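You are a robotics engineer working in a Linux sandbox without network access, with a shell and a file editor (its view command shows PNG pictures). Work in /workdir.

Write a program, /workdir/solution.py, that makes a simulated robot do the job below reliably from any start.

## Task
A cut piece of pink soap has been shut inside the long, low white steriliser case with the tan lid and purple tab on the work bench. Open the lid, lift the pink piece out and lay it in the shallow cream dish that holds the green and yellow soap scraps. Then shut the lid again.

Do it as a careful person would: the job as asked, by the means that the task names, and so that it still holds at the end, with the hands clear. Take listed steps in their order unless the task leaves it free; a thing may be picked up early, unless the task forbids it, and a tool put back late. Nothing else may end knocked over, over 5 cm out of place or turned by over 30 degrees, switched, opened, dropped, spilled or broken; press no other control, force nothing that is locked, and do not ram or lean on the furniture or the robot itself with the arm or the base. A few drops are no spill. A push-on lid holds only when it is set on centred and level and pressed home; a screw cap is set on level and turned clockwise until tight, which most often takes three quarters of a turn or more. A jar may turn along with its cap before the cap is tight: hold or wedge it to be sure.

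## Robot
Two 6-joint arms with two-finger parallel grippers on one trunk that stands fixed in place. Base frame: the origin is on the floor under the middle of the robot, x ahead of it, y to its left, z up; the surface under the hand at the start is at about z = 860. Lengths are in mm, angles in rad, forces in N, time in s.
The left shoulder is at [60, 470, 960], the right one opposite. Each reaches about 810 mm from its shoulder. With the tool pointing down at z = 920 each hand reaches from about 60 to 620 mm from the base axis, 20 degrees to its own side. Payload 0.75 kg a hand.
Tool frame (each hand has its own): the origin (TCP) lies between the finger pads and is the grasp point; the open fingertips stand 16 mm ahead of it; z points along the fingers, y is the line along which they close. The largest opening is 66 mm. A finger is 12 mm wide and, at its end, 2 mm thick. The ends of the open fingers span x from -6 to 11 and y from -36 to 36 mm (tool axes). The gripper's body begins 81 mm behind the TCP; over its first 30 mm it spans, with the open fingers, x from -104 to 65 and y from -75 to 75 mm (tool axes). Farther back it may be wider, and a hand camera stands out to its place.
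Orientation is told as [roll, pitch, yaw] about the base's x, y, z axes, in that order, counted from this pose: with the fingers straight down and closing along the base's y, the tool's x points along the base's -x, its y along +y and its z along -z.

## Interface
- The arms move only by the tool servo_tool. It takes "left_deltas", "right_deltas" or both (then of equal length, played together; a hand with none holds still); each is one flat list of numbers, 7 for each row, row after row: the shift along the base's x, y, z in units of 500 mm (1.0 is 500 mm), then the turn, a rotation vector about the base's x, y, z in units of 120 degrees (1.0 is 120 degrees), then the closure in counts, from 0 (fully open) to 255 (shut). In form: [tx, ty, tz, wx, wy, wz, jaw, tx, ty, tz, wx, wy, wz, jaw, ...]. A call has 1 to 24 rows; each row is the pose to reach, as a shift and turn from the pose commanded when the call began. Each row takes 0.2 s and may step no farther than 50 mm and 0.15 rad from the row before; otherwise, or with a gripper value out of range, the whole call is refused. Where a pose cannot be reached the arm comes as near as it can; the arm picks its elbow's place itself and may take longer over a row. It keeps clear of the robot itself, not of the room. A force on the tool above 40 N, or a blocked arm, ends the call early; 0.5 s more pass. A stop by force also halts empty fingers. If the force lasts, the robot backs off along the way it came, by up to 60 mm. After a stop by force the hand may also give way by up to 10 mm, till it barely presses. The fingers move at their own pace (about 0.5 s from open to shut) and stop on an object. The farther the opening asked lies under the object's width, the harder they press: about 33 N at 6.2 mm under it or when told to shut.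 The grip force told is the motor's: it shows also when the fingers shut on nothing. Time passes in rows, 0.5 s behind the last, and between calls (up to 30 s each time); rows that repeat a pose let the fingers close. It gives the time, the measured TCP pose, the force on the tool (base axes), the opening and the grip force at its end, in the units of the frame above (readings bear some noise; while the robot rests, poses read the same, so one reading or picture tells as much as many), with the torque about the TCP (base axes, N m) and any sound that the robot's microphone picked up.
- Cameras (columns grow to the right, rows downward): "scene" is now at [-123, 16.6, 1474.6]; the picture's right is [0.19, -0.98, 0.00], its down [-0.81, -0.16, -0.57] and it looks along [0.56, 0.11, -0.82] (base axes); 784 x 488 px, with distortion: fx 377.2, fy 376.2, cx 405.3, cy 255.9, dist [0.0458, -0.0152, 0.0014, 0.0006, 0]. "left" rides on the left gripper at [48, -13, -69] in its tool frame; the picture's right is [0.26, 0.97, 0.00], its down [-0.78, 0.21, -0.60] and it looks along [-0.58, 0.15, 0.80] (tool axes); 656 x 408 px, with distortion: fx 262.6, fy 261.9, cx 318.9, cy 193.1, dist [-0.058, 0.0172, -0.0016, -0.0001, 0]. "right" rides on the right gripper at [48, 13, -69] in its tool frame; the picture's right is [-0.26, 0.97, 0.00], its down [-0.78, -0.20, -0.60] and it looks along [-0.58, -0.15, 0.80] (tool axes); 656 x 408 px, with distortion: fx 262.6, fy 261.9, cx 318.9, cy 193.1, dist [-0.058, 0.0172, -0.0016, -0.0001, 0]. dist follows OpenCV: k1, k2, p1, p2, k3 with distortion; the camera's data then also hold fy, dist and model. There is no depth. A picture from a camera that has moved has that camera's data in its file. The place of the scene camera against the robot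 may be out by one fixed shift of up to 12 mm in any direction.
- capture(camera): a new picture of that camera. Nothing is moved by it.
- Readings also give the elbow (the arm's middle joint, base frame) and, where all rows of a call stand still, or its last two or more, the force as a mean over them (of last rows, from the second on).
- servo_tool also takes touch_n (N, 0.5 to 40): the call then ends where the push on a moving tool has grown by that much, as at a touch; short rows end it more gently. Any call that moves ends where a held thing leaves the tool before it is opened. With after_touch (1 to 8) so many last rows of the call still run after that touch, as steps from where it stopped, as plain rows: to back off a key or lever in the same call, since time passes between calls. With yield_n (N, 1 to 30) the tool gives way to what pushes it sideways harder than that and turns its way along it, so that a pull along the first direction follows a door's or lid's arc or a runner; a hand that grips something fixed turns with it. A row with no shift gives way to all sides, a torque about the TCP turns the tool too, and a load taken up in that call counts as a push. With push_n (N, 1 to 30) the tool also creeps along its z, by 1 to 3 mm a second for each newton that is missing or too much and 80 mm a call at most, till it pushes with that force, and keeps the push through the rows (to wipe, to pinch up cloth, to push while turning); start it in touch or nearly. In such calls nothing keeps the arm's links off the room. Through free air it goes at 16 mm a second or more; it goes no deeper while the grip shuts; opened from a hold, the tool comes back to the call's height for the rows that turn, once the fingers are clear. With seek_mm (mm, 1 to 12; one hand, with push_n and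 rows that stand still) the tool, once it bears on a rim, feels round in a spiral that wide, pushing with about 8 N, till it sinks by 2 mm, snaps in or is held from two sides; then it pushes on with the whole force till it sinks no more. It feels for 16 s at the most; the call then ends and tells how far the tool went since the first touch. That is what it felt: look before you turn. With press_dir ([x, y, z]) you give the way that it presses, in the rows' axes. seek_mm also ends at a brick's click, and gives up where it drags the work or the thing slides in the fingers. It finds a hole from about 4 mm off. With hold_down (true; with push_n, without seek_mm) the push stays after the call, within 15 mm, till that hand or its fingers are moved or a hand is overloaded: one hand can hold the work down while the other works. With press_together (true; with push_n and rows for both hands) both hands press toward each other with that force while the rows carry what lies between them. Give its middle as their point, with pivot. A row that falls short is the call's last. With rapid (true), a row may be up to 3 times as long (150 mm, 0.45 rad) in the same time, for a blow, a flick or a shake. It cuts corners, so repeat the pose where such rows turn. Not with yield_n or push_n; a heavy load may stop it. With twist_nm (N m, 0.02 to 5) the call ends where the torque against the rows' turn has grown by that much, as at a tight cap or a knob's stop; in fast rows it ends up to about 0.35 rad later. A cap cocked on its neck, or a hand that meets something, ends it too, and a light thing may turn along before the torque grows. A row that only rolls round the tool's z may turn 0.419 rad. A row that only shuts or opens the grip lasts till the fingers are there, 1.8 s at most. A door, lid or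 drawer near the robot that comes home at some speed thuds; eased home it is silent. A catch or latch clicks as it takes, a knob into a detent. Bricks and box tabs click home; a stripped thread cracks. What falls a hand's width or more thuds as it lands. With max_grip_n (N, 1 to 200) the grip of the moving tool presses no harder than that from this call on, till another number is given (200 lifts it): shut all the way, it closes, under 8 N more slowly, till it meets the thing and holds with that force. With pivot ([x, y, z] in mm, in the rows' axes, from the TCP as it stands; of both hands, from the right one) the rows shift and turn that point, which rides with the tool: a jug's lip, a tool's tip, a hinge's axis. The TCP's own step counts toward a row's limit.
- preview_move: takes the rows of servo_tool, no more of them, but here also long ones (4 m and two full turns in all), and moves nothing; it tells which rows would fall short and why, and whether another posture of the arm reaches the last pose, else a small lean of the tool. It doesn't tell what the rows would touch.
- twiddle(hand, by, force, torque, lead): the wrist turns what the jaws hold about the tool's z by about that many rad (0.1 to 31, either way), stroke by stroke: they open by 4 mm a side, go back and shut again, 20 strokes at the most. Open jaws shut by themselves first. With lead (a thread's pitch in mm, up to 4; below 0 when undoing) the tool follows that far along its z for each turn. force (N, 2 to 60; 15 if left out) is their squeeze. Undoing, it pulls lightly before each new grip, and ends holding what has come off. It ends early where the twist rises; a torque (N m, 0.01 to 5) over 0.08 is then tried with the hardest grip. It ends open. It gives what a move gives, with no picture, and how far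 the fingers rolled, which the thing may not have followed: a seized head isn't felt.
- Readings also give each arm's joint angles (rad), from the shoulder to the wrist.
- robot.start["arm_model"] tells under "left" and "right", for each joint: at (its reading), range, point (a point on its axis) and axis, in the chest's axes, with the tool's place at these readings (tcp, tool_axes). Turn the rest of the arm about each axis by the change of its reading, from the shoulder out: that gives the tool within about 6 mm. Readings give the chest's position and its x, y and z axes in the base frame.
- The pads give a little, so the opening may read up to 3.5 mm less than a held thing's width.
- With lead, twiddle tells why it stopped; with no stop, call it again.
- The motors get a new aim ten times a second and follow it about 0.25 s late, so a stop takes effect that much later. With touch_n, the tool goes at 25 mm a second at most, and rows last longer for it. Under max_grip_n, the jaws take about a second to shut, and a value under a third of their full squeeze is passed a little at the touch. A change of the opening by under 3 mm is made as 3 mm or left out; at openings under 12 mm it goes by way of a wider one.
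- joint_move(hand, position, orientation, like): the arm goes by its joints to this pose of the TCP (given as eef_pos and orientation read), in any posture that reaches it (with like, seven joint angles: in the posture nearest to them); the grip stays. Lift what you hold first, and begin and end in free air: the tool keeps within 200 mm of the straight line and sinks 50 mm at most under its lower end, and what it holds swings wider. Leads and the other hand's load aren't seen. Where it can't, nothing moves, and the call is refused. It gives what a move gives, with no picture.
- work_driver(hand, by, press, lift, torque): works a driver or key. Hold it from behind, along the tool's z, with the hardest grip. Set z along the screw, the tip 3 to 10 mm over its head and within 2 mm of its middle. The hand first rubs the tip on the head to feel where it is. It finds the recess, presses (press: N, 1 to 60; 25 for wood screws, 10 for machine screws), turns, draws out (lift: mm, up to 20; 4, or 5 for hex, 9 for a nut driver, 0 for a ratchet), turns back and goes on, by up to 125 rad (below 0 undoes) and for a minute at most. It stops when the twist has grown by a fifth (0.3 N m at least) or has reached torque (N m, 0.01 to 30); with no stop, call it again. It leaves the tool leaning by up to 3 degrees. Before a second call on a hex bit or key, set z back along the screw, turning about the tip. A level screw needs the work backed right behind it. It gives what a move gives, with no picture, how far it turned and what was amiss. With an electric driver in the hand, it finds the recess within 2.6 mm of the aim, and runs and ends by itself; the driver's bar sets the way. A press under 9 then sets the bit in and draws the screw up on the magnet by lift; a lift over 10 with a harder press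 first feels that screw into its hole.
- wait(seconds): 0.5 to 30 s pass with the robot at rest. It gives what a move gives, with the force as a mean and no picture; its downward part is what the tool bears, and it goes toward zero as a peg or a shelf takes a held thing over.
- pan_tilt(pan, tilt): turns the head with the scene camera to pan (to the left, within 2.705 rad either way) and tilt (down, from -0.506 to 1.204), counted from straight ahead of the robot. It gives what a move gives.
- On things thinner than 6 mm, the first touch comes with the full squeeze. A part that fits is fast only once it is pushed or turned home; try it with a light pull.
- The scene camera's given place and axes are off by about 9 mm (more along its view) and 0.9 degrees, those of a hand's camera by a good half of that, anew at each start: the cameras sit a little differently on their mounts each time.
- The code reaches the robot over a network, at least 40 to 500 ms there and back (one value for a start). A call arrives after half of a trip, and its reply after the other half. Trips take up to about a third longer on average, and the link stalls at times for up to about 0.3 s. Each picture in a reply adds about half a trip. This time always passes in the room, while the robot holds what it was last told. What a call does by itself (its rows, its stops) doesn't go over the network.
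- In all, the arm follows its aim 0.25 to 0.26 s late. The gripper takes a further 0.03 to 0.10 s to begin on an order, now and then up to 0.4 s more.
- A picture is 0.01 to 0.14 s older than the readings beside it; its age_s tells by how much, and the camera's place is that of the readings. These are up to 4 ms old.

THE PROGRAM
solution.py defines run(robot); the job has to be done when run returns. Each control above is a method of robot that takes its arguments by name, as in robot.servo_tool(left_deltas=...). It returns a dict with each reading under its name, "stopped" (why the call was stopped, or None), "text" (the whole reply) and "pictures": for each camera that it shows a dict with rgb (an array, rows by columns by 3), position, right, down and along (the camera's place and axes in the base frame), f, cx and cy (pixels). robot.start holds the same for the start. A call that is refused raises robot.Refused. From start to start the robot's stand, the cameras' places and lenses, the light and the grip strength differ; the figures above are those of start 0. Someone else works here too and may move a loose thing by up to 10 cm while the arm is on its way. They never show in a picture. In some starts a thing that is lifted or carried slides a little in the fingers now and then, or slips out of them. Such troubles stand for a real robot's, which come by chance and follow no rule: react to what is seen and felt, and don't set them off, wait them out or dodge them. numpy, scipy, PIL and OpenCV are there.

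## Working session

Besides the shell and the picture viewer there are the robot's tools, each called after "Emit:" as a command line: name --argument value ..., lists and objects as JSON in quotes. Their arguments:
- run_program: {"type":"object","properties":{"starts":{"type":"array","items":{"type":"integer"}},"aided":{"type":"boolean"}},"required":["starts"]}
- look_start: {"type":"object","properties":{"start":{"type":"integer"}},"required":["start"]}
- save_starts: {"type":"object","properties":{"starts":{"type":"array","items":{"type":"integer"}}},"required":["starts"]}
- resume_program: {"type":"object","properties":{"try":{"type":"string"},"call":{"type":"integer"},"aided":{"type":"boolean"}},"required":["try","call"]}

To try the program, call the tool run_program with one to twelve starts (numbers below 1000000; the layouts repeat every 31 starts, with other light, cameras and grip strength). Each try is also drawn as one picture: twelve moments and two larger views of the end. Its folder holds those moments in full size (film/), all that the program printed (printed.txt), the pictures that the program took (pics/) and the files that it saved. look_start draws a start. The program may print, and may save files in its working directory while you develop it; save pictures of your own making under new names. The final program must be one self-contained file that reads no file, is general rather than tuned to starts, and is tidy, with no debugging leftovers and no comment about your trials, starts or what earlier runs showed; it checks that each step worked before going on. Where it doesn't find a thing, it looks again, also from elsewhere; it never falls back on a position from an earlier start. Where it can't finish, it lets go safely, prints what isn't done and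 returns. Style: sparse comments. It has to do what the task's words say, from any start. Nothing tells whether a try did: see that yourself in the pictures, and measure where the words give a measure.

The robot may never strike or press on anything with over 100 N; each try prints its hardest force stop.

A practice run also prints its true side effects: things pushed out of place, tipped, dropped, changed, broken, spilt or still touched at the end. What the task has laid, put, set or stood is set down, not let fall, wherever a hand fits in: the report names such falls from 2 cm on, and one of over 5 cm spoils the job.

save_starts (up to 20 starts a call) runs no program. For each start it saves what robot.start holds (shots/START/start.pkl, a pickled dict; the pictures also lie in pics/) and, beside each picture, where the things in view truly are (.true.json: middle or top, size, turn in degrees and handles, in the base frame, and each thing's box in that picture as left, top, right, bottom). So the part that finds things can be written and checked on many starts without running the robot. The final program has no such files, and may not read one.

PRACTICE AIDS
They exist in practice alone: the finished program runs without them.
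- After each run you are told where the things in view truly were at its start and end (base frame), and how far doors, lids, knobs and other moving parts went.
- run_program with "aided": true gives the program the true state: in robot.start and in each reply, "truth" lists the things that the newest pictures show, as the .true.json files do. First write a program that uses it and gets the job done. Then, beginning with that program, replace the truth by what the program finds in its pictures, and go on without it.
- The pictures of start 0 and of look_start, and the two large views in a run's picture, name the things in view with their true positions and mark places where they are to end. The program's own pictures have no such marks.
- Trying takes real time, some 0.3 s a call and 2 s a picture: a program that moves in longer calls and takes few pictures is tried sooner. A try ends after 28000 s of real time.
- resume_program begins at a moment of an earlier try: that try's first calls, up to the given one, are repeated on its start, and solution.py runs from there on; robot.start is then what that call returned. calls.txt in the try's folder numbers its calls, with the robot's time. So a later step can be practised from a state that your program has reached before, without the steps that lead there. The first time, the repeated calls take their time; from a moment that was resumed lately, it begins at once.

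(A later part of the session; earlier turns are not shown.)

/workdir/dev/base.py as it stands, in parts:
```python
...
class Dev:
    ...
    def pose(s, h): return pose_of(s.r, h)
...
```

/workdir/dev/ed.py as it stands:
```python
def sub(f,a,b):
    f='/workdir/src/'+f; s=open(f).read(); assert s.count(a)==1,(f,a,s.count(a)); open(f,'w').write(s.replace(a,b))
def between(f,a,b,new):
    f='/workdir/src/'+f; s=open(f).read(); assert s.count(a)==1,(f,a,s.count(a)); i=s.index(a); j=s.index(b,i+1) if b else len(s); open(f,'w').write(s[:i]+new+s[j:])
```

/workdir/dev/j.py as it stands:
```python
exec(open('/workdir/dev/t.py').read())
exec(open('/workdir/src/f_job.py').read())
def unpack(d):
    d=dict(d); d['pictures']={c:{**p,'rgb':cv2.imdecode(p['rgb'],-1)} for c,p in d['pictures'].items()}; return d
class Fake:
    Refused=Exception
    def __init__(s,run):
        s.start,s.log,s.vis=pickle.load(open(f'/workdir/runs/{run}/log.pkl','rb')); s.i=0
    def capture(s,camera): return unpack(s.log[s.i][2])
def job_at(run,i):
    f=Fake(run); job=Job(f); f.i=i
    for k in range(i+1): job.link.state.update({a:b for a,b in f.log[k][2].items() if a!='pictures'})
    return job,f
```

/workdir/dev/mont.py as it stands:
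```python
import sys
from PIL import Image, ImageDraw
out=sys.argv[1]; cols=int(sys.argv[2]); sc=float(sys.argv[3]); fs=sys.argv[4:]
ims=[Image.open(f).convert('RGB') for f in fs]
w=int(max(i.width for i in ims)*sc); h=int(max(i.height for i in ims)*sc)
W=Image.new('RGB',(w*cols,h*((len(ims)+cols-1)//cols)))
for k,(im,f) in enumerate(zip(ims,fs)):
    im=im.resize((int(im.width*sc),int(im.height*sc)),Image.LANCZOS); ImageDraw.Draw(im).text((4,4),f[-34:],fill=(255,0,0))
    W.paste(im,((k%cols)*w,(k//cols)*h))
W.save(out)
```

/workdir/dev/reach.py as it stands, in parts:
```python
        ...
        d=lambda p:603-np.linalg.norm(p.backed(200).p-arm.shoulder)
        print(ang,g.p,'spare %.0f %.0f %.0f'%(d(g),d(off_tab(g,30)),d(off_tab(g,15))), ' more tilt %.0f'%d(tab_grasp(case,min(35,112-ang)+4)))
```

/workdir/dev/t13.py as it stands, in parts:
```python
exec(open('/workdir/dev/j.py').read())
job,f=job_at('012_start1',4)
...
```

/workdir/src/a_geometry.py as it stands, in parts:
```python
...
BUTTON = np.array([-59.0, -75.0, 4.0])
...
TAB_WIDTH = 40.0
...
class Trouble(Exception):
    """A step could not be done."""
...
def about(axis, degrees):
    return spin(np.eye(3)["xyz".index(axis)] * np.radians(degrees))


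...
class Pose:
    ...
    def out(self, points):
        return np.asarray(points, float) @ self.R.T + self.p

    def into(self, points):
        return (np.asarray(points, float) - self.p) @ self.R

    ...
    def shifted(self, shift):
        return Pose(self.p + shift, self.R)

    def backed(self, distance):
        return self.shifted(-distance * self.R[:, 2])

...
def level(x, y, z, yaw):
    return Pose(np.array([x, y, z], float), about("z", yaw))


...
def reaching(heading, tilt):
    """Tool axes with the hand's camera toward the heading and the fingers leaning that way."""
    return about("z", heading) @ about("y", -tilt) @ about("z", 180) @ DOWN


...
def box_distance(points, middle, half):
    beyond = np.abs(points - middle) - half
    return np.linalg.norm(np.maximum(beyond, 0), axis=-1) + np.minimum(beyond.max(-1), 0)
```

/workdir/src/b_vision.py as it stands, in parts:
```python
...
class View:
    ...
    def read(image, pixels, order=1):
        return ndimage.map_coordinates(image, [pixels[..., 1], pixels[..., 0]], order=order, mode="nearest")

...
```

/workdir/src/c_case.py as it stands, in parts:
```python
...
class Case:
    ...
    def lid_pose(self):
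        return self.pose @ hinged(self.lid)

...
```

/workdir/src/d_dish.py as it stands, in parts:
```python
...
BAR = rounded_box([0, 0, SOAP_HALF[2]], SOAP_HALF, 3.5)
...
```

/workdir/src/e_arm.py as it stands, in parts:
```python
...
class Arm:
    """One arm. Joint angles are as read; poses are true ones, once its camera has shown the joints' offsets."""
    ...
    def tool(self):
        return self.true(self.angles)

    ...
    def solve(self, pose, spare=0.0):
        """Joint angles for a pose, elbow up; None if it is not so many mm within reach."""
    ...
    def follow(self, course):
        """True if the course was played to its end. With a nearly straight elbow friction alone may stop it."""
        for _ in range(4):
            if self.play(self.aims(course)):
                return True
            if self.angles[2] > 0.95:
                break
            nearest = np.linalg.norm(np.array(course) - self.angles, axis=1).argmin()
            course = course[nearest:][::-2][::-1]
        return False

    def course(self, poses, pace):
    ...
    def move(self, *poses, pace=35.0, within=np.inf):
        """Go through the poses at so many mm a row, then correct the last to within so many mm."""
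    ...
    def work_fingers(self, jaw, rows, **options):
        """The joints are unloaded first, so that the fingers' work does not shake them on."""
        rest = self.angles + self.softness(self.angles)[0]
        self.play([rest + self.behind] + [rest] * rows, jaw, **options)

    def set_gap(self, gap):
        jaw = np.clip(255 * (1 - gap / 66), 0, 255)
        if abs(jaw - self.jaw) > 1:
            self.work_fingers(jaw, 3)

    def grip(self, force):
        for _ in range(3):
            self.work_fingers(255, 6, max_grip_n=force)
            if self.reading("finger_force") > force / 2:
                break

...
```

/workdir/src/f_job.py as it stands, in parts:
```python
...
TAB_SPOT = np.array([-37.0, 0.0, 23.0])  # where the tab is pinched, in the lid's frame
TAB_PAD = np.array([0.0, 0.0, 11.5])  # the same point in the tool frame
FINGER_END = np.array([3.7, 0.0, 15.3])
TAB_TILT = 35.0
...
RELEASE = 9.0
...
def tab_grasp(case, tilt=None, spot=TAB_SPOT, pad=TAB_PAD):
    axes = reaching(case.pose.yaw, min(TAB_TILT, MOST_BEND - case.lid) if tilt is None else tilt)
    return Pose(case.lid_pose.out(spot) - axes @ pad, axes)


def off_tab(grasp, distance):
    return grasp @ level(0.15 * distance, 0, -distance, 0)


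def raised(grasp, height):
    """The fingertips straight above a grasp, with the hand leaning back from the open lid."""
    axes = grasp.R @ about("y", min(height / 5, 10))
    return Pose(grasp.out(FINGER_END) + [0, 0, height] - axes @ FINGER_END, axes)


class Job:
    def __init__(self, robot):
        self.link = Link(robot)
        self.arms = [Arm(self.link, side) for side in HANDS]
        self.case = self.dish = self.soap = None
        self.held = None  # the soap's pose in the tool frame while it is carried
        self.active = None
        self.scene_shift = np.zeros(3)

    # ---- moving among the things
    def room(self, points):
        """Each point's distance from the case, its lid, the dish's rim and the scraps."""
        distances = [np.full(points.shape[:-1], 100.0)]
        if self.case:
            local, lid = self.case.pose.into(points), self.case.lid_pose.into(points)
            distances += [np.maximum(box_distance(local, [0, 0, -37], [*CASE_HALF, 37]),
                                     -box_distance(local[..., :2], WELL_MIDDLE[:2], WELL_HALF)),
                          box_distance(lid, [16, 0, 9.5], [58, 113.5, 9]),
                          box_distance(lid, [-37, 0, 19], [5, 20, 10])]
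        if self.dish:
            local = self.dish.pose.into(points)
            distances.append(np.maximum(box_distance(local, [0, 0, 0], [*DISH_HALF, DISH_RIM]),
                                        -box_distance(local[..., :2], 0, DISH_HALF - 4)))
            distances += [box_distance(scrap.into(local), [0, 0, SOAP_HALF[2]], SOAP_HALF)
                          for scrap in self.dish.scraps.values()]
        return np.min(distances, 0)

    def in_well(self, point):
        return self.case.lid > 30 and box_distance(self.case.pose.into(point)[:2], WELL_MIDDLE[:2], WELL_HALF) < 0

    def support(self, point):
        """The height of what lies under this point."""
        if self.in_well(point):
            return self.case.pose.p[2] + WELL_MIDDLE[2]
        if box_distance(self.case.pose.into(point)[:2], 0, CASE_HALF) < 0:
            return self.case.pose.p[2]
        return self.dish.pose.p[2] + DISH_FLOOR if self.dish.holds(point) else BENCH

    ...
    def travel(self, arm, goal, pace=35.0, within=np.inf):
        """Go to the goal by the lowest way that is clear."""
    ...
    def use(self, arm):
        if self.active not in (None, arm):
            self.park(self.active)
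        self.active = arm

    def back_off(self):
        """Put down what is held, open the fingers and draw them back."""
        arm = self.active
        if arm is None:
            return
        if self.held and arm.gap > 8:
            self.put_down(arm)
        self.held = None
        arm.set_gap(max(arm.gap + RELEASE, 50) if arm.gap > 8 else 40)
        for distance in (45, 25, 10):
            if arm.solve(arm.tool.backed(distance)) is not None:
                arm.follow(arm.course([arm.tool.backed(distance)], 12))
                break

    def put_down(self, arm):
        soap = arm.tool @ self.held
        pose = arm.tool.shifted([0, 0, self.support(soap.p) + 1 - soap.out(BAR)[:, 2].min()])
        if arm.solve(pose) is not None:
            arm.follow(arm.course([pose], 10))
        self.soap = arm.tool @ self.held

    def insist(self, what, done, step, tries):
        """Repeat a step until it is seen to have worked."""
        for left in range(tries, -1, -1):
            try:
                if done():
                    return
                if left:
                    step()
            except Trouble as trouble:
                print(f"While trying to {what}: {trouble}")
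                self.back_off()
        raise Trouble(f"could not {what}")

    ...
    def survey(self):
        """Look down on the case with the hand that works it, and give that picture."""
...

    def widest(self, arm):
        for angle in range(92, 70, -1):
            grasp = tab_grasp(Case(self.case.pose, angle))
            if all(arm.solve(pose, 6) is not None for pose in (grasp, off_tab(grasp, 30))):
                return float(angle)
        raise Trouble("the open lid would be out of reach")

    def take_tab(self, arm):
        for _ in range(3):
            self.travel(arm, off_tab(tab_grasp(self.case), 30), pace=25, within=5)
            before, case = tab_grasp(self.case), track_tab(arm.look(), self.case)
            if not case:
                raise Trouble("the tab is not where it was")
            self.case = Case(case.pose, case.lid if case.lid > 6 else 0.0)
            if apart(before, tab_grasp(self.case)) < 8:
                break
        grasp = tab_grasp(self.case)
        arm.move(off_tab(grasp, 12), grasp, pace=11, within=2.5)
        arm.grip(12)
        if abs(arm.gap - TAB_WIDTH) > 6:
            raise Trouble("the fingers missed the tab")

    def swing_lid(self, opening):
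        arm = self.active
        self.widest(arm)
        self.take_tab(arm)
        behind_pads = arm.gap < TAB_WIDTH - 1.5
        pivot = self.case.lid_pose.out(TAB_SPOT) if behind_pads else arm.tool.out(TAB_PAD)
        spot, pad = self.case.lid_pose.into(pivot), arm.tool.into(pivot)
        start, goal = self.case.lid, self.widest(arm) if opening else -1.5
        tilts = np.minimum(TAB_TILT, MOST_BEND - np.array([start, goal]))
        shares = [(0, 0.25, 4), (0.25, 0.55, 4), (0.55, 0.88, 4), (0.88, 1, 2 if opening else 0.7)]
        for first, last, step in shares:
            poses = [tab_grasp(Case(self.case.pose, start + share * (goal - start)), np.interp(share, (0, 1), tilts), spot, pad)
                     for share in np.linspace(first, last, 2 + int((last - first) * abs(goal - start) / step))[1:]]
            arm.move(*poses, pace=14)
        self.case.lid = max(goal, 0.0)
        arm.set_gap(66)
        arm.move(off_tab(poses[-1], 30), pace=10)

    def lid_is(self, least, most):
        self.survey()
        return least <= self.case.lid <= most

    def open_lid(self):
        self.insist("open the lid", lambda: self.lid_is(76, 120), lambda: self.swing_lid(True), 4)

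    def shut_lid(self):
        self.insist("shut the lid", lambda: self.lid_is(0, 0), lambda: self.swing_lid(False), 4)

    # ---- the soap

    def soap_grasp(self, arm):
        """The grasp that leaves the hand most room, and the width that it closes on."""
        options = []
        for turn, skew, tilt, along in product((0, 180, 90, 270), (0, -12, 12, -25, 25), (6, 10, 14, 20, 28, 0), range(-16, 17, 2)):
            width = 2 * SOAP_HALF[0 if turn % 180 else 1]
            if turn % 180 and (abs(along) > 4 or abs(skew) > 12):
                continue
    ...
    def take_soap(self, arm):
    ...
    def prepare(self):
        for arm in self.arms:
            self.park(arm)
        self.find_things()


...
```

View /workdir/view/z.png

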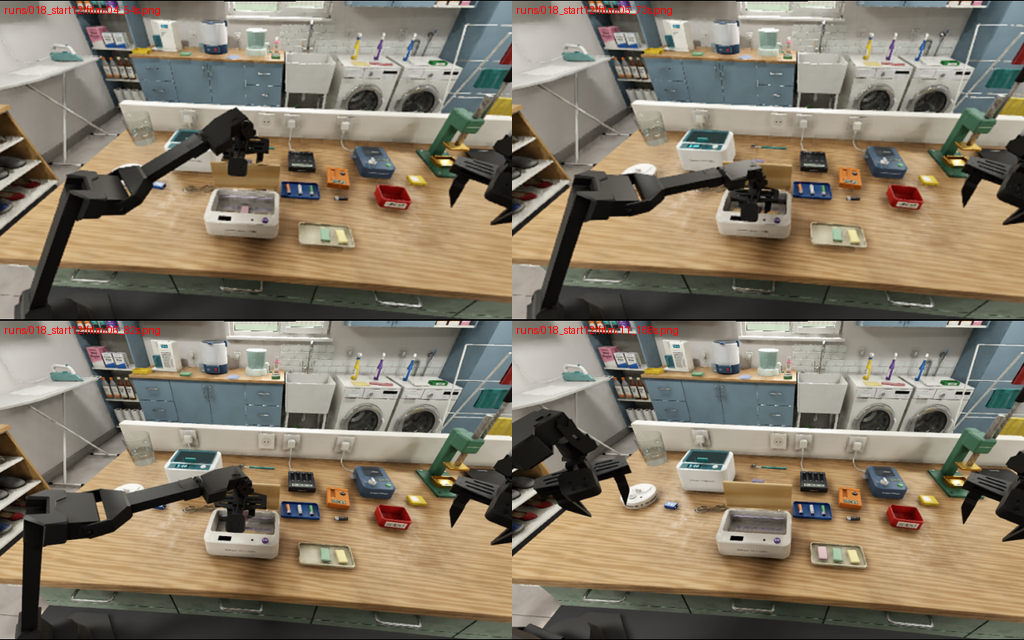

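```bash
cd /workdir; ls runs/018_start12/pics | grep png | tr '\n' ' '; python3 dev/mont.py view/z.png 2 0.9 runs/018_start12/pics/010_left.png runs/018_start12/pics/012_left.png runs/018_start12/pics/020_left.png $(ls runs/018_start12/pics/*left.png | tail -2 | head -1)
```

```text
000_left.png 000_right.png 000_scene.png 005_scene.png 007_left.png 010_left.png 012_left.png 015_left.png 017_left.png 020_left.png 022_left.png 037_left.png 038_left.png 043_left.png 050_scene.png 052_left.png 062_right.png 065_right.png 067_right.png 070_right.png 072_right.png 074_right.png 077_right.png 080_right.png 088_right.png 095_right.png 099_left.png 102_left.png 106_left.png 109_left.png 113_left.png 
```

View /workdir/view/z.png

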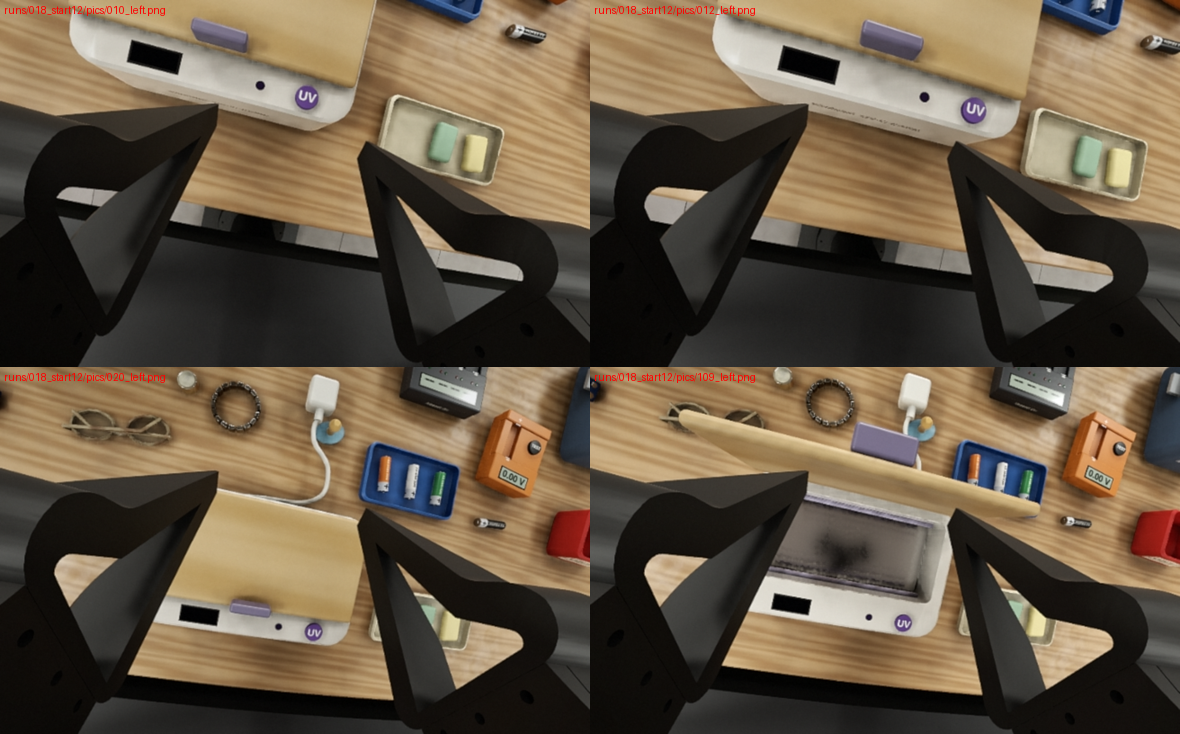

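```bash
cd /workdir; python3 - <<'E'
exec(open('dev/ed.py').read())
F='f_job.py'
sub(F,'''FINGER_END = np.array''','''EDGE_SPOT = np.array([-37.0, 80.0, 6.0])  # where the raised lid's edge is taken between the fingers
FINGER_END = np.array''')
between(F,'def off_tab(','def raised(','''def off_tab(grasp, distance):
    return grasp @ Pose(np.array([0.15 * distance, 0, -distance]), about("y", distance / 7))


def edge_grasp(case, side, lean):
    """The fingers astride the raised lid's edge, near its end; the wrist leans out toward the shoulder."""
    return Pose(case.lid_pose.out(EDGE_SPOT * [1, side, 1]), reaching(case.pose.yaw + 90 * side, -lean))


''')
between(F,'    def widest(','    def take_tab(','''    def tab_in_reach(self, arm, angle, spare):
        return arm.solve(tab_grasp(Case(self.case.pose, angle)), spare) is not None

    def widest(self, arm):
        return next((angle for angle in range(85, 74, -1) if self.tab_in_reach(arm, angle, 13)), 74)

    def nudge_lid(self, arm, goal):
        """Lead the raised lid by its edge, which the hand reaches farther than the tab."""
        angles = np.linspace(self.case.lid, goal + np.sign(goal - self.case.lid), 6)
        for lean in (15, 25, 35, 45):
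            poses = [edge_grasp(Case(self.case.pose, angle), arm.sign, lean) for angle in angles]
            above = [pose.backed(40) for pose in (poses[0], poses[-1])]
            if all(arm.solve(pose, 10) is not None for pose in poses + above):
                break
        else:
            raise Trouble("the lid's edge is out of reach")
        self.travel(arm, above[0], within=4)
        arm.set_gap(54)
        arm.move(poses[0], pace=11, within=4)
        arm.set_gap(22)
        arm.move(*poses[1:], pace=9)
        arm.set_gap(54)
        arm.move(above[1], pace=11)
        self.survey()

''')
sub(F,'''        arm = self.active
        self.widest(arm)
        self.take_tab(arm)
''','''        arm = self.active
        self.take_tab(arm)
''')
E
cat dev/x3.py; python3 - <<'E'
exec(open('/workdir/dev/j.py').read())
job,f=job_at('018_start12',0); arm=job.arms[0]
for c in ((416,100),(416,50),(466,100),(466,0),(516,100),(350,100),(380,0)):
    job.case=Case(level(*c,934,0),0)
    print(c,job.widest(arm))
    for ang in (74,85,105):
        case=Case(level(*c,934,0),ang); g=tab_grasp(case)
        d=lambda p:603-np.linalg.norm(p.backed(200).p-arm.shoulder)
        print('  ',ang,'spare %.0f %.0f %.0f'%(d(g),d(off_tab(g,30)),d(off_tab(g,15))),'tilt %.0f'%np.degrees(np.arccos(-off_tab(g,30).R[2,2])),[(int(d(edge_grasp(case,1,l))),int(d(edge_grasp(case,1,l).backed(40))),arm.solve(edge_grasp(case,1,l)) is not None) for l in (15,25,35,45)])
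print(arm.solve(edge_grasp(Case(level(416,100,934,0),90),1,25)))
E
```

```text
def _run(robot):
    job = Job(robot); arm = job.arms[0]; job.park(arm)
    def at(x, z=1100, tilt=30): return Pose(np.array([x, 100., z]), reaching(0, tilt))
    def go(name, pose, pace):
        c = arm.course([pose], pace); ok = arm.follow(c + c[-1:])
        F = np.array(arm.reading('contact_force'))
        print(name, 'pace', pace, 'ok' if ok else 'STOP', 'q3 %.2f' % arm.angles[2], 'F %.0f' % np.linalg.norm(F), 'miss', arm.tool.p - pose.p, 'strain', 1000 * arm.strain()[:3])
    def wait(s):
        p = arm.tool.p; job.link.call('wait', seconds=s); print('   wait', s, arm.tool.p - p, 'strain', 1000 * arm.strain()[:3])
    go('in', at(440), 35)
    far = max(x for x in range(440, 560) if arm.solve(at(x), 1) is not None); print(far)
    for pace in (30, 14, 5):
        for x in (far, far - 12):
            go('out', at(x), pace); go('in', at(440), pace)
    go('out', at(far - 12), 14); go('down', at(far, 1070), 8); wait(1); wait(2); wait(4)
    go('up', at(far - 12), 8); wait(1); wait(2); wait(4)
    go('down', at(far, 1070), 8); p = arm.tool.p; arm.grip(12); print('grip', arm.tool.p - p, 1000 * arm.strain()[:3])
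(416, 100) 85
   74 spare 61 65 63 tilt 39 [(59, 43, True), (79, 66, True), (99, 89, True), (118, 112, True)]
   85 spare 26 29 28 tilt 31 [(42, 25, True), (61, 48, True), (80, 70, True), (99, 93, True)]
   105 spare -49 -52 -50 tilt 11 [(14, 0, True), (32, 20, True), (50, 42, True), (68, 63, True)]
(416, 50) 79
   74 spare 25 29 28 tilt 39 [(35, 20, True), (57, 46, True), (79, 72, True), (101, 97, True)]
   85 spare -7 -5 -6 tilt 31 [(19, 4, True), (40, 29, True), (61, 54, True), (82, 79, True)]
   105 spare -78 -82 -80 tilt 11 [(-7, -21, False), (12, 2, True), (33, 26, True), (52, 49, True)]
(466, 100) 80
   74 spare 32 38 35 tilt 39 [(21, 6, True), (39, 27, True), (58, 49, True), (76, 70, True)]
   85 spare -5 -1 -2 tilt 31 [(3, -11, True), (21, 9, True), (39, 30, True), (56, 51, True)]
   105 spare -84 -87 -85 tilt 11 [(-25, -39, False), (-8, -19, False), (8, 0, True), (25, 19, True)]
(466, 0) 74
   74 spare -37 -32 -34 tilt 39 [(-25, -38, False), (-3, -12, False), (18, 14, True), (40, 39, True)]
   85 spare -70 -67 -68 tilt 31 [(-42, -55, False), (-20, -29, False), (0, -3, True), (21, 21, True)]
   105 spare -143 -145 -144 tilt 11 [(-69, -81, False), (-48, -56, False), (-28, -32, False), (-8, -8, False)]
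(516, 100) 74
   74 spare 0 8 4 tilt 39 [(-17, -32, False), (0, -12, False), (16, 8, True), (33, 27, True)]
   85 spare -38 -33 -35 tilt 31 [(-36, -50, False), (-19, -31, False), (-3, -11, False), (13, 7, True)]
   105 spare -122 -123 -122 tilt 11 [(-66, -80, False), (-50, -61, False), (-34, -42, False), (-19, -24, False)]
(350, 100) 85
   74 spare 94 95 95 tilt 39 [(106, 88, True), (127, 113, True), (149, 139, True), (171, 164, True)]
   85 spare 63 63 63 tilt 31 [(89, 72, True), (110, 96, True), (132, 121, True), (153, 146, True)]
   105 spare -5 -10 -7 tilt 11 [(64, 48, True), (84, 71, True), (104, 94, True), (124, 118, True)]
(380, 0) 74
   74 spare 5 7 6 tilt 39 [(32, 18, True), (57, 47, True), (82, 77, True), (106, 105, True)]
   85 spare -24 -23 -23 tilt 31 [(17, 3, True), (41, 31, True), (65, 60, True), (89, 88, True)]
   105 spare -88 -92 -90 tilt 11 [(-6, -19, False), (16, 7, True), (39, 34, True), (61, 61, True)]
[ 0.4  0.4  1.1  0.4  1.5 -1.1]
```

```bash
cd /workdir; python3 - <<'E'
exec(open('dev/ed.py').read())
F='f_job.py'
between(F,'    def nudge_lid(','    def take_tab(','''    def nudge_lid(self, arm, *goals):
        """Lead the raised lid by its edge, which lies nearer than the tab, to the first goal in reach, if any."""
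        for goal, lean in product(goals, (15, 25, 35, 45)):
            angles = np.linspace(self.case.lid, goal + np.sign(goal - self.case.lid), 6)
            poses = [edge_grasp(Case(self.case.pose, angle), arm.sign, lean) for angle in angles]
            before, after = poses[0].backed(40), poses[-1].backed(40)
            if all(arm.solve(pose, 10) is not None for pose in (before, *poses, after)):
                self.travel(arm, before, within=4)
                arm.set_gap(54)
                arm.move(poses[0], pace=11, within=4)
                arm.set_gap(22)
                arm.move(*poses[1:], pace=9)
                self.case.lid = goal
                arm.set_gap(54)
                arm.move(after, pace=11)
                return True
        return False

''')
between(F,'    def open_lid(','    # ---- the soap','''    def raise_lid(self):
        arm = self.active
        if self.case.lid > 68 and self.nudge_lid(arm, 84, 80):
            return
        if not self.tab_in_reach(arm, 74, 0):
            raise Trouble("the raised tab would be out of reach")
        self.swing_lid(arm, self.widest(arm))

    def lower_lid(self):
        arm = self.active
        handy = max(self.widest(arm) - 2, 77)
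        awkward = self.case.lid > handy + 2 and not self.tab_in_reach(arm, self.case.lid, 2 + 5 * self.setbacks)
        if not (awkward and self.nudge_lid(arm, handy)):
            self.swing_lid(arm, -1.5)

    def open_lid(self):
        self.insist("open the lid", lambda: self.lid_is(76, 120), self.raise_lid, 5)

    def shut_lid(self):
        self.insist("shut the lid", lambda: self.lid_is(0, 0), self.lower_lid, 6)

''')
between(F,'    def swing_lid(','        tilts = ','''    def swing_lid(self, arm, goal):
        self.take_tab(arm)
        behind_pads = arm.gap < TAB_WIDTH - 1.5
        pivot = self.case.lid_pose.out(TAB_SPOT) if behind_pads else arm.tool.out(TAB_PAD)
        spot, pad, start = self.case.lid_pose.into(pivot), arm.tool.into(pivot), self.case.lid
''')
sub(F,'(0.88, 1, 2 if opening else 0.7)','(0.88, 1, 2 if goal > start else 0.7)')
sub(F,'''        for left in range(tries, -1, -1):
            try:''','''        self.setbacks = 0
        for left in range(tries, -1, -1):
            try:''')
sub(F,'''                self.back_off()
        raise Trouble(f"could not''','''                self.setbacks += 1
                self.back_off()
        raise Trouble(f"could not''')
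sub(F,'''        self.active = None
''','''        self.active = None
        self.setbacks = 0  # in the present step
''')
sub(F,'''        arm = self.active
        self.take_soap(arm)
''','''        arm = self.active
        cramped = self.setbacks and self.in_well(self.soap.p) and self.case.lid < 90
        if cramped and self.nudge_lid(arm, 100, 94):
            return
        self.take_soap(arm)
''')
sub(F,'''                          box_distance(lid, [16''','''                          box_distance(local, BUTTON, [10, 10, 0]),
                          box_distance(lid, [16''')
E
cat > dev/x4.py <<'E'

def _run(robot):
    job = Job(robot); job.prepare(); job.open_lid(); arm = job.active
    print('open', job.case.lid)
    for goal in (100, 80, 94):
        print(job.nudge_lid(arm, goal, 94)); job.survey(); print(goal, '->', job.case.lid, job.case.pose.p)
    job.shut_lid(); job.use(None)
E
cat dev/build.sh; dev/build.sh dev dev/x4.py
```

```text
#!/bin/bash
cd /workdir
cat src/[a-f]_*.py > solution.py
[ "$1" = dev ] && cat dev/wrap.py >> solution.py
[ -n "$2" ] && cat "$2" >> solution.py
python3 -c "import ast;ast.parse(open('solution.py').read())" && wc -l solution.py
1466 solution.py
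```

Emit:
run_program --starts '[12,13,14]' --aided true

```text
start 12: the program ran to its end; ended at 215 s after 86 calls; force stops 0; side effects: none; picture: runs/019_start12/film.png
truly, at the start (base frame, mm): uv steriliser lid middle [430.0, 100.0, 939.0], turned to -0.0 degrees (shut 0.0, open 105.0); soap scrap dish middle [370.0, -170.0, 867.0], turned 90.0 degrees; uv steriliser start button middle [357.0, 25.0, 934.0], slid to -0.0 (shut 0.0, open 3.0); uv steriliser box middle [416.0, 100.0, 897.0], turned -90.0 degrees; soap scrap middle [370.0, -170.0, 868.0], turned -93.0 degrees; soap scrap middle [367.0, -220.0, 868.0], turned -85.0 degrees; uv steriliser box cord middle [530.0, 75.0, 877.0]; reading glasses middle [550.0, 300.0, 868.0], turned 98.0 degrees; rechargeable battery middle [570.0, -100.0, 870.0], turned -177.0 degrees; rechargeable battery middle [570.0, -55.0, 870.0], turned -174.0 degrees; rechargeable battery middle [570.0, -145.0, 870.0], turned -180.0 degrees; battery tray middle [570.0, -100.0, 868.0], turned -90.0 degrees; link bracelet middle [610.0, 165.0, 865.0], turned 90.0 degrees; battery middle [540.0, -255.0, 867.0], turned 95.0 degrees; ultrasonic cleaner start button middle [675.0, 302.0, 980.0], slid to -0.0 (shut 0.0, open 3.0); furred tap aerator middle [625.0, 230.0, 866.0], turned 90.0 degrees
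truly, at the end (base frame, mm): uv steriliser lid middle [429.0, 100.0, 939.0], turned to -0.0 degrees (shut 0.0, open 105.0); soap scrap dish middle [370.0, -170.0, 867.0], turned 90.0 degrees; soap scrap middle [367.0, -220.0, 868.0], turned -85.0 degrees; nine-volt battery middle [550.0, 460.0, 868.0], turned -100.0 degrees; spent battery box middle [550.0, -440.0, 882.0], turned -94.0 degrees; soap scrap middle [370.0, -170.0, 868.0], turned -93.0 degrees; reading glasses middle [550.0, 300.0, 868.0], turned 98.0 degrees; smoke detector test button middle [559.0, 609.0, 896.0], slid to -0.0 (shut 0.0, open 3.0); battery middle [540.0, -255.0, 867.0], turned 95.0 degrees; uv steriliser box middle [415.0, 100.0, 897.0], turned -90.0 degrees; smoke detector middle [588.0, 604.0, 878.0], turned -100.0 degrees; smoke detector battery flap middle [608.0, 600.0, 899.0], turned to -0.0 degrees (shut 0.0, open 110.0); ultrasonic cleaner start button middle [675.0, 302.0, 980.0], slid to -0.0 (shut 0.0, open 3.0); bench inner right top drawer middle [425.0, -390.0, 706.0], slid to 0.0 (shut 0.0, open 347.0); uv steriliser start button middle [356.0, 25.0, 934.0], slid to -0.0 (shut 0.0, open 3.0)
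truly, parts that move: uv steriliser lid turns from 0 (shut) to 105 (open) degrees: -0 at the start, -0 to 97.7 on the way, -0 at the end; uv steriliser start button slides from 0 (shut) to 3 (open) mm: -0 at the start, -0 to -0 on the way, -0 at the end; ultrasonic cleaner start button slides from 0 (shut) to 3 (open) mm: -0 at the start, -0 to -0 on the way, -0 at the end; smoke detector test button slides from 0 (shut) to 3 (open) mm: -0 at the start, -0 to -0 on the way, -0 at the end; smoke detector battery flap turns from 0 (shut) to 110 (open) degrees: -0 at the start, -0 to -0 on the way, -0 at the end; bench inner right top drawer slides from 0 (shut) to 347 (open) mm: 0 at the start, 0 to 0 on the way, 0 at the end; bench inner left top drawer slides from 0 (shut) to 347 (open) mm: 0 at the start, 0 to 0 on the way, 0 at the end; ultrasonic cleaner lid turns from 0 (shut) to 105 (open) degrees: -0 at the start, -0 to -0 on the way, -0 at the end
open 85.41825127391276
True
100 -> 99.75466444194983 [413.1  96.6 932.4]
True
80 -> 78.86786233507537 [413.7  96.5 933. ]
True
94 -> 92.13866265299234 [413.7  97.  934.4]

start 13: the program ran to its end; ended at 215 s after 88 calls; force stops 0; side effects: none; picture: runs/019_start13/film.png
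truly, at the start (base frame, mm): uv steriliser lid middle [430.0, 50.0, 939.0], turned to -0.0 degrees (shut 0.0, open 105.0); soap scrap dish middle [370.0, -220.0, 867.0], turned 90.0 degrees; uv steriliser start button middle [357.0, -25.0, 934.0], slid to -0.0 (shut 0.0, open 3.0); uv steriliser box middle [416.0, 50.0, 897.0], turned -90.0 degrees; soap scrap middle [370.0, -220.0, 868.0], turned -93.0 degrees; soap scrap middle [367.0, -270.0, 868.0], turned -85.0 degrees; uv steriliser box cord middle [530.0, 25.0, 877.0]; reading glasses middle [550.0, 250.0, 868.0], turned 98.0 degrees; rechargeable battery middle [570.0, -150.0, 870.0], turned -177.0 degrees; rechargeable battery middle [570.0, -105.0, 870.0], turned -174.0 degrees; rechargeable battery middle [570.0, -195.0, 870.0], turned -180.0 degrees; battery tray middle [570.0, -150.0, 868.0], turned -90.0 degrees; battery middle [540.0, -305.0, 867.0], turned 95.0 degrees; link bracelet middle [610.0, 115.0, 865.0], turned 90.0 degrees
truly, at the end (base frame, mm): uv steriliser lid middle [430.0, 50.0, 939.0], turned to -0.0 degrees (shut 0.0, open 105.0); soap scrap dish middle [370.0, -220.0, 867.0], turned 90.0 degrees; soap scrap middle [367.0, -270.0, 868.0], turned -85.0 degrees; soap scrap middle [370.0, -220.0, 868.0], turned -93.0 degrees; nine-volt battery middle [550.0, 410.0, 868.0], turned -100.0 degrees; spent battery box middle [550.0, -490.0, 882.0], turned -94.0 degrees; smoke detector test button middle [559.0, 559.0, 896.0], slid to -0.0 (shut 0.0, open 3.0); battery middle [540.0, -305.0, 867.0], turned 95.0 degrees; reading glasses middle [550.0, 250.0, 868.0], turned 98.0 degrees; smoke detector middle [588.0, 554.0, 878.0], turned -100.0 degrees; smoke detector battery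 flap middle [607.0, 551.0, 899.0], turned to -0.0 degrees (shut 0.0, open 110.0); bench inner right top drawer middle [425.0, -440.0, 706.0], slid to 0.0 (shut 0.0, open 347.0); uv steriliser start button middle [357.0, -25.0, 934.0], slid to -0.0 (shut 0.0, open 3.0); rechargeable battery middle [570.0, -195.0, 870.0], turned -180.0 degrees; ultrasonic cleaner start button middle [675.0, 252.0, 980.0], slid to -0.0 (shut 0.0, open 3.0)
truly, parts that move: uv steriliser lid turns from 0 (shut) to 105 (open) degrees: -0 at the start, -0 to 101.5 on the way, -0 at the end; uv steriliser start button slides from 0 (shut) to 3 (open) mm: -0 at the start, -0 to -0 on the way, -0 at the end; smoke detector test button slides from 0 (shut) to 3 (open) mm: -0 at the start, -0 to -0 on the way, -0 at the end; smoke detector battery flap turns from 0 (shut) to 110 (open) degrees: -0 at the start, -0 to -0 on the way, -0 at the end; bench inner right top drawer slides from 0 (shut) to 347 (open) mm: 0 at the start, 0 to 0 on the way, 0 at the end; bench far left top drawer slides from 0 (shut) to 347 (open) mm: 0 at the start, 0 to 0 on the way, 0 at the end; ultrasonic cleaner start button slides from 0 (shut) to 3 (open) mm: -0 at the start, -0 to -0 on the way, -0 at the end; bench inner left top drawer slides from 0 (shut) to 347 (open) mm: 0 at the start, 0 to 0 on the way, 0 at the end
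open 80.64248834543939
True
100 -> 101.26138480536248 [413.1  48.9 933.8]
True
80 -> 81.19014957490002 [413.2  49.  934. ]
True
94 -> 92.39005969999651 [412.9  49.  933.4]

start 14: the program ran to its end; ended at 209 s after 88 calls; force stops 0; side effects: none; picture: runs/019_start14/film.png
truly, at the start (base frame, mm): uv steriliser lid middle [480.0, 100.0, 939.0], turned to -0.0 degrees (shut 0.0, open 105.0); soap scrap dish middle [420.0, -170.0, 867.0], turned 90.0 degrees; uv steriliser start button middle [407.0, 25.0, 934.0], slid to -0.0 (shut 0.0, open 3.0); soap scrap middle [420.0, -170.0, 868.0], turned -93.0 degrees; uv steriliser box middle [466.0, 100.0, 897.0], turned -90.0 degrees; soap scrap middle [417.0, -220.0, 868.0], turned -85.0 degrees; uv steriliser box cord middle [580.0, 75.0, 877.0]
truly, at the end (base frame, mm): uv steriliser lid middle [479.0, 100.0, 939.0], turned to -0.0 degrees (shut 0.0, open 105.0); soap scrap dish middle [420.0, -170.0, 867.0], turned 90.0 degrees; soap scrap middle [417.0, -220.0, 868.0], turned -85.0 degrees; soap scrap middle [420.0, -170.0, 868.0], turned -93.0 degrees; nine-volt battery middle [600.0, 460.0, 868.0], turned -100.0 degrees; spent battery box middle [600.0, -440.0, 882.0], turned -94.0 degrees; reading glasses middle [600.0, 300.0, 868.0], turned 98.0 degrees; uv steriliser box middle [466.0, 100.0, 897.0], turned -90.0 degrees; smoke detector test button middle [609.0, 609.0, 896.0], slid to -0.0 (shut 0.0, open 3.0); battery middle [590.0, -255.0, 867.0], turned 95.0 degrees
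truly, parts that move: uv steriliser lid turns from 0 (shut) to 105 (open) degrees: -0 at the start, -0 to 99.2 on the way, -0 at the end; uv steriliser start button slides from 0 (shut) to 3 (open) mm: -0 at the start, -0 to -0 on the way, -0 at the end; smoke detector test button slides from 0 (shut) to 3 (open) mm: -0 at the start, -0 to -0 on the way, -0 at the end; ultrasonic cleaner start button slides from 0 (shut) to 3 (open) mm: -0 at the start, -0 to -0 on the way, -0 at the end; bench inner left top drawer slides from 0 (shut) to 347 (open) mm: 0 at the start, 0 to 0 on the way, 0 at the end; ultrasonic cleaner lid turns from 0 (shut) to 105 (open) degrees: -0 at the start, -0 to -0 on the way, -0 at the end
open 81.2029212305024
True
100 -> 100.47671770148666 [453.9  96.9 933.4]
True
80 -> 80.39183108230267 [454.4  96.8 934.3]
True
94 -> 90.25161959137236 [455.4  96.7 935.7]
```

```bash
cd /workdir; cat runs/*/trace.txt | grep TEXT | sed -E 's/^\[[0-9 .]*\] //; s/[0-9]+(\.[0-9]+)?/N/g' | cut -c1-330 | sort | uniq -c | sort -rn | head -20
```

```text
     27 TEXT None ['stops so far: N, the hardest at N N']
      6 TEXT stopped in row N (left hand): the force on the tool passed its limit at N N (the readings are from after the stop); the commanded pose is now the measured one ['stops so far: N, the hardest at N N', 'stopped in row N (left hand): the force on the tool passed its limit at N N (the readings are from after the stop); the comma
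      5 TEXT None ['heard: thud']
      1 TEXT stopped in row N (left hand): the force on the tool passed its limit at N N (the readings are from after the stop); the commanded pose is now the measured one ['stopped in row N (left hand): the force on the tool passed its limit at N N (the readings are from after the stop); the commanded pose is now the measured one']
      1 TEXT stopped in row N (left hand): the force on the tool passed its limit at N N (the readings are from after the stop); the commanded pose is now the measured one ['heard: thud', 'stops so far: N, the hardest at N N', 'stopped in row N (left hand): the force on the tool passed its limit at N N (the readings are from after the s
```

```bash
cd /workdir; python3 - <<'E'
exec(open('dev/ed.py').read())
sub('e_arm.py','if self.angles[2] > 0.95:','if self.angles[2] > 0.95 or "force" not in self.link.state["stopped"]:')
F='f_job.py'
between(F,'    def back_off(','    def insist(','''    def back_off(self):
        """Put down what is still held, open the fingers and draw them back."""
        arm = self.active
        if arm is None:
            return
        if self.held:
            arm.grip(12)
            if arm.gap > 20:
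                self.put_down(arm)
        self.held = None
        arm.set_gap(max(arm.gap + RELEASE, 50) if arm.gap > 20 else 30)
        for distance in (45, 25, 10):
            if arm.solve(arm.tool.backed(distance)) is not None:
                arm.follow(arm.course([arm.tool.backed(distance)], 12))
                break

    def put_down(self, arm):
        soap = arm.tool @ self.held
        pose = arm.tool.shifted([0, 0, self.support(soap.p) + 1 - soap.out(BAR)[:, 2].min()])
        if arm.solve(pose) is not None:
            arm.follow(arm.course([pose], 10))
        self.soap = arm.tool @ self.held

''')
E
cat > dev/x5.py <<'E'

_plain = _run
def _run(robot):
    import random
    rnd = random.Random(str(robot.start['pictures']['scene']['f']) + 'SEED')
    jobs = []; init = Job.__init__
    def grab(s, r): init(s, r); jobs.append(s)
    Job.__init__ = grab
    plan = PLAN
    plan = {k: list(v) for k, v in plan.items()}
    follow = Arm.follow
    def fo(s, course):
        job = jobs[0]
        import inspect
        names = [f.function for f in inspect.stack()]
        phase = next((n for n in names if n in ('take_soap', 'lay_on_bench', 'lay_in_dish')), None)
        key = (s.side, phase)
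        if job.held and 'release' not in names and plan.get(key) and len(course) > 3:
            lo, hi = plan[key].pop(0); n = max(1, int(rnd.uniform(lo, hi) * len(course)))
            follow(s, course[:n])
            print('DROP', key, (s.tool @ job.held).p)
            s.work_fingers(255 * (1 - (s.gap + 8) / 66), 2); s.work_fingers(255, 2)
            s.link.state['stopped'] = 'the held thing left the tool'
            return False
        return follow(s, course)
    Arm.follow = fo
    _plain(robot)
E
cat > dev/drop.sh <<'E'
#!/bin/bash
cd /workdir; sed "s/SEED/$2/; s/plan = PLAN/plan = $1/" dev/x5.py > /tmp/x5.py; dev/build.sh dev /tmp/x5.py
E
chmod +x dev/drop.sh; dev/drop.sh "{('left','take_soap'):[(.4,1)],('left','lay_on_bench'):[(.1,.5)],('right','lay_in_dish'):[(.5,1)]}" a
```

```text
1488 solution.py
```

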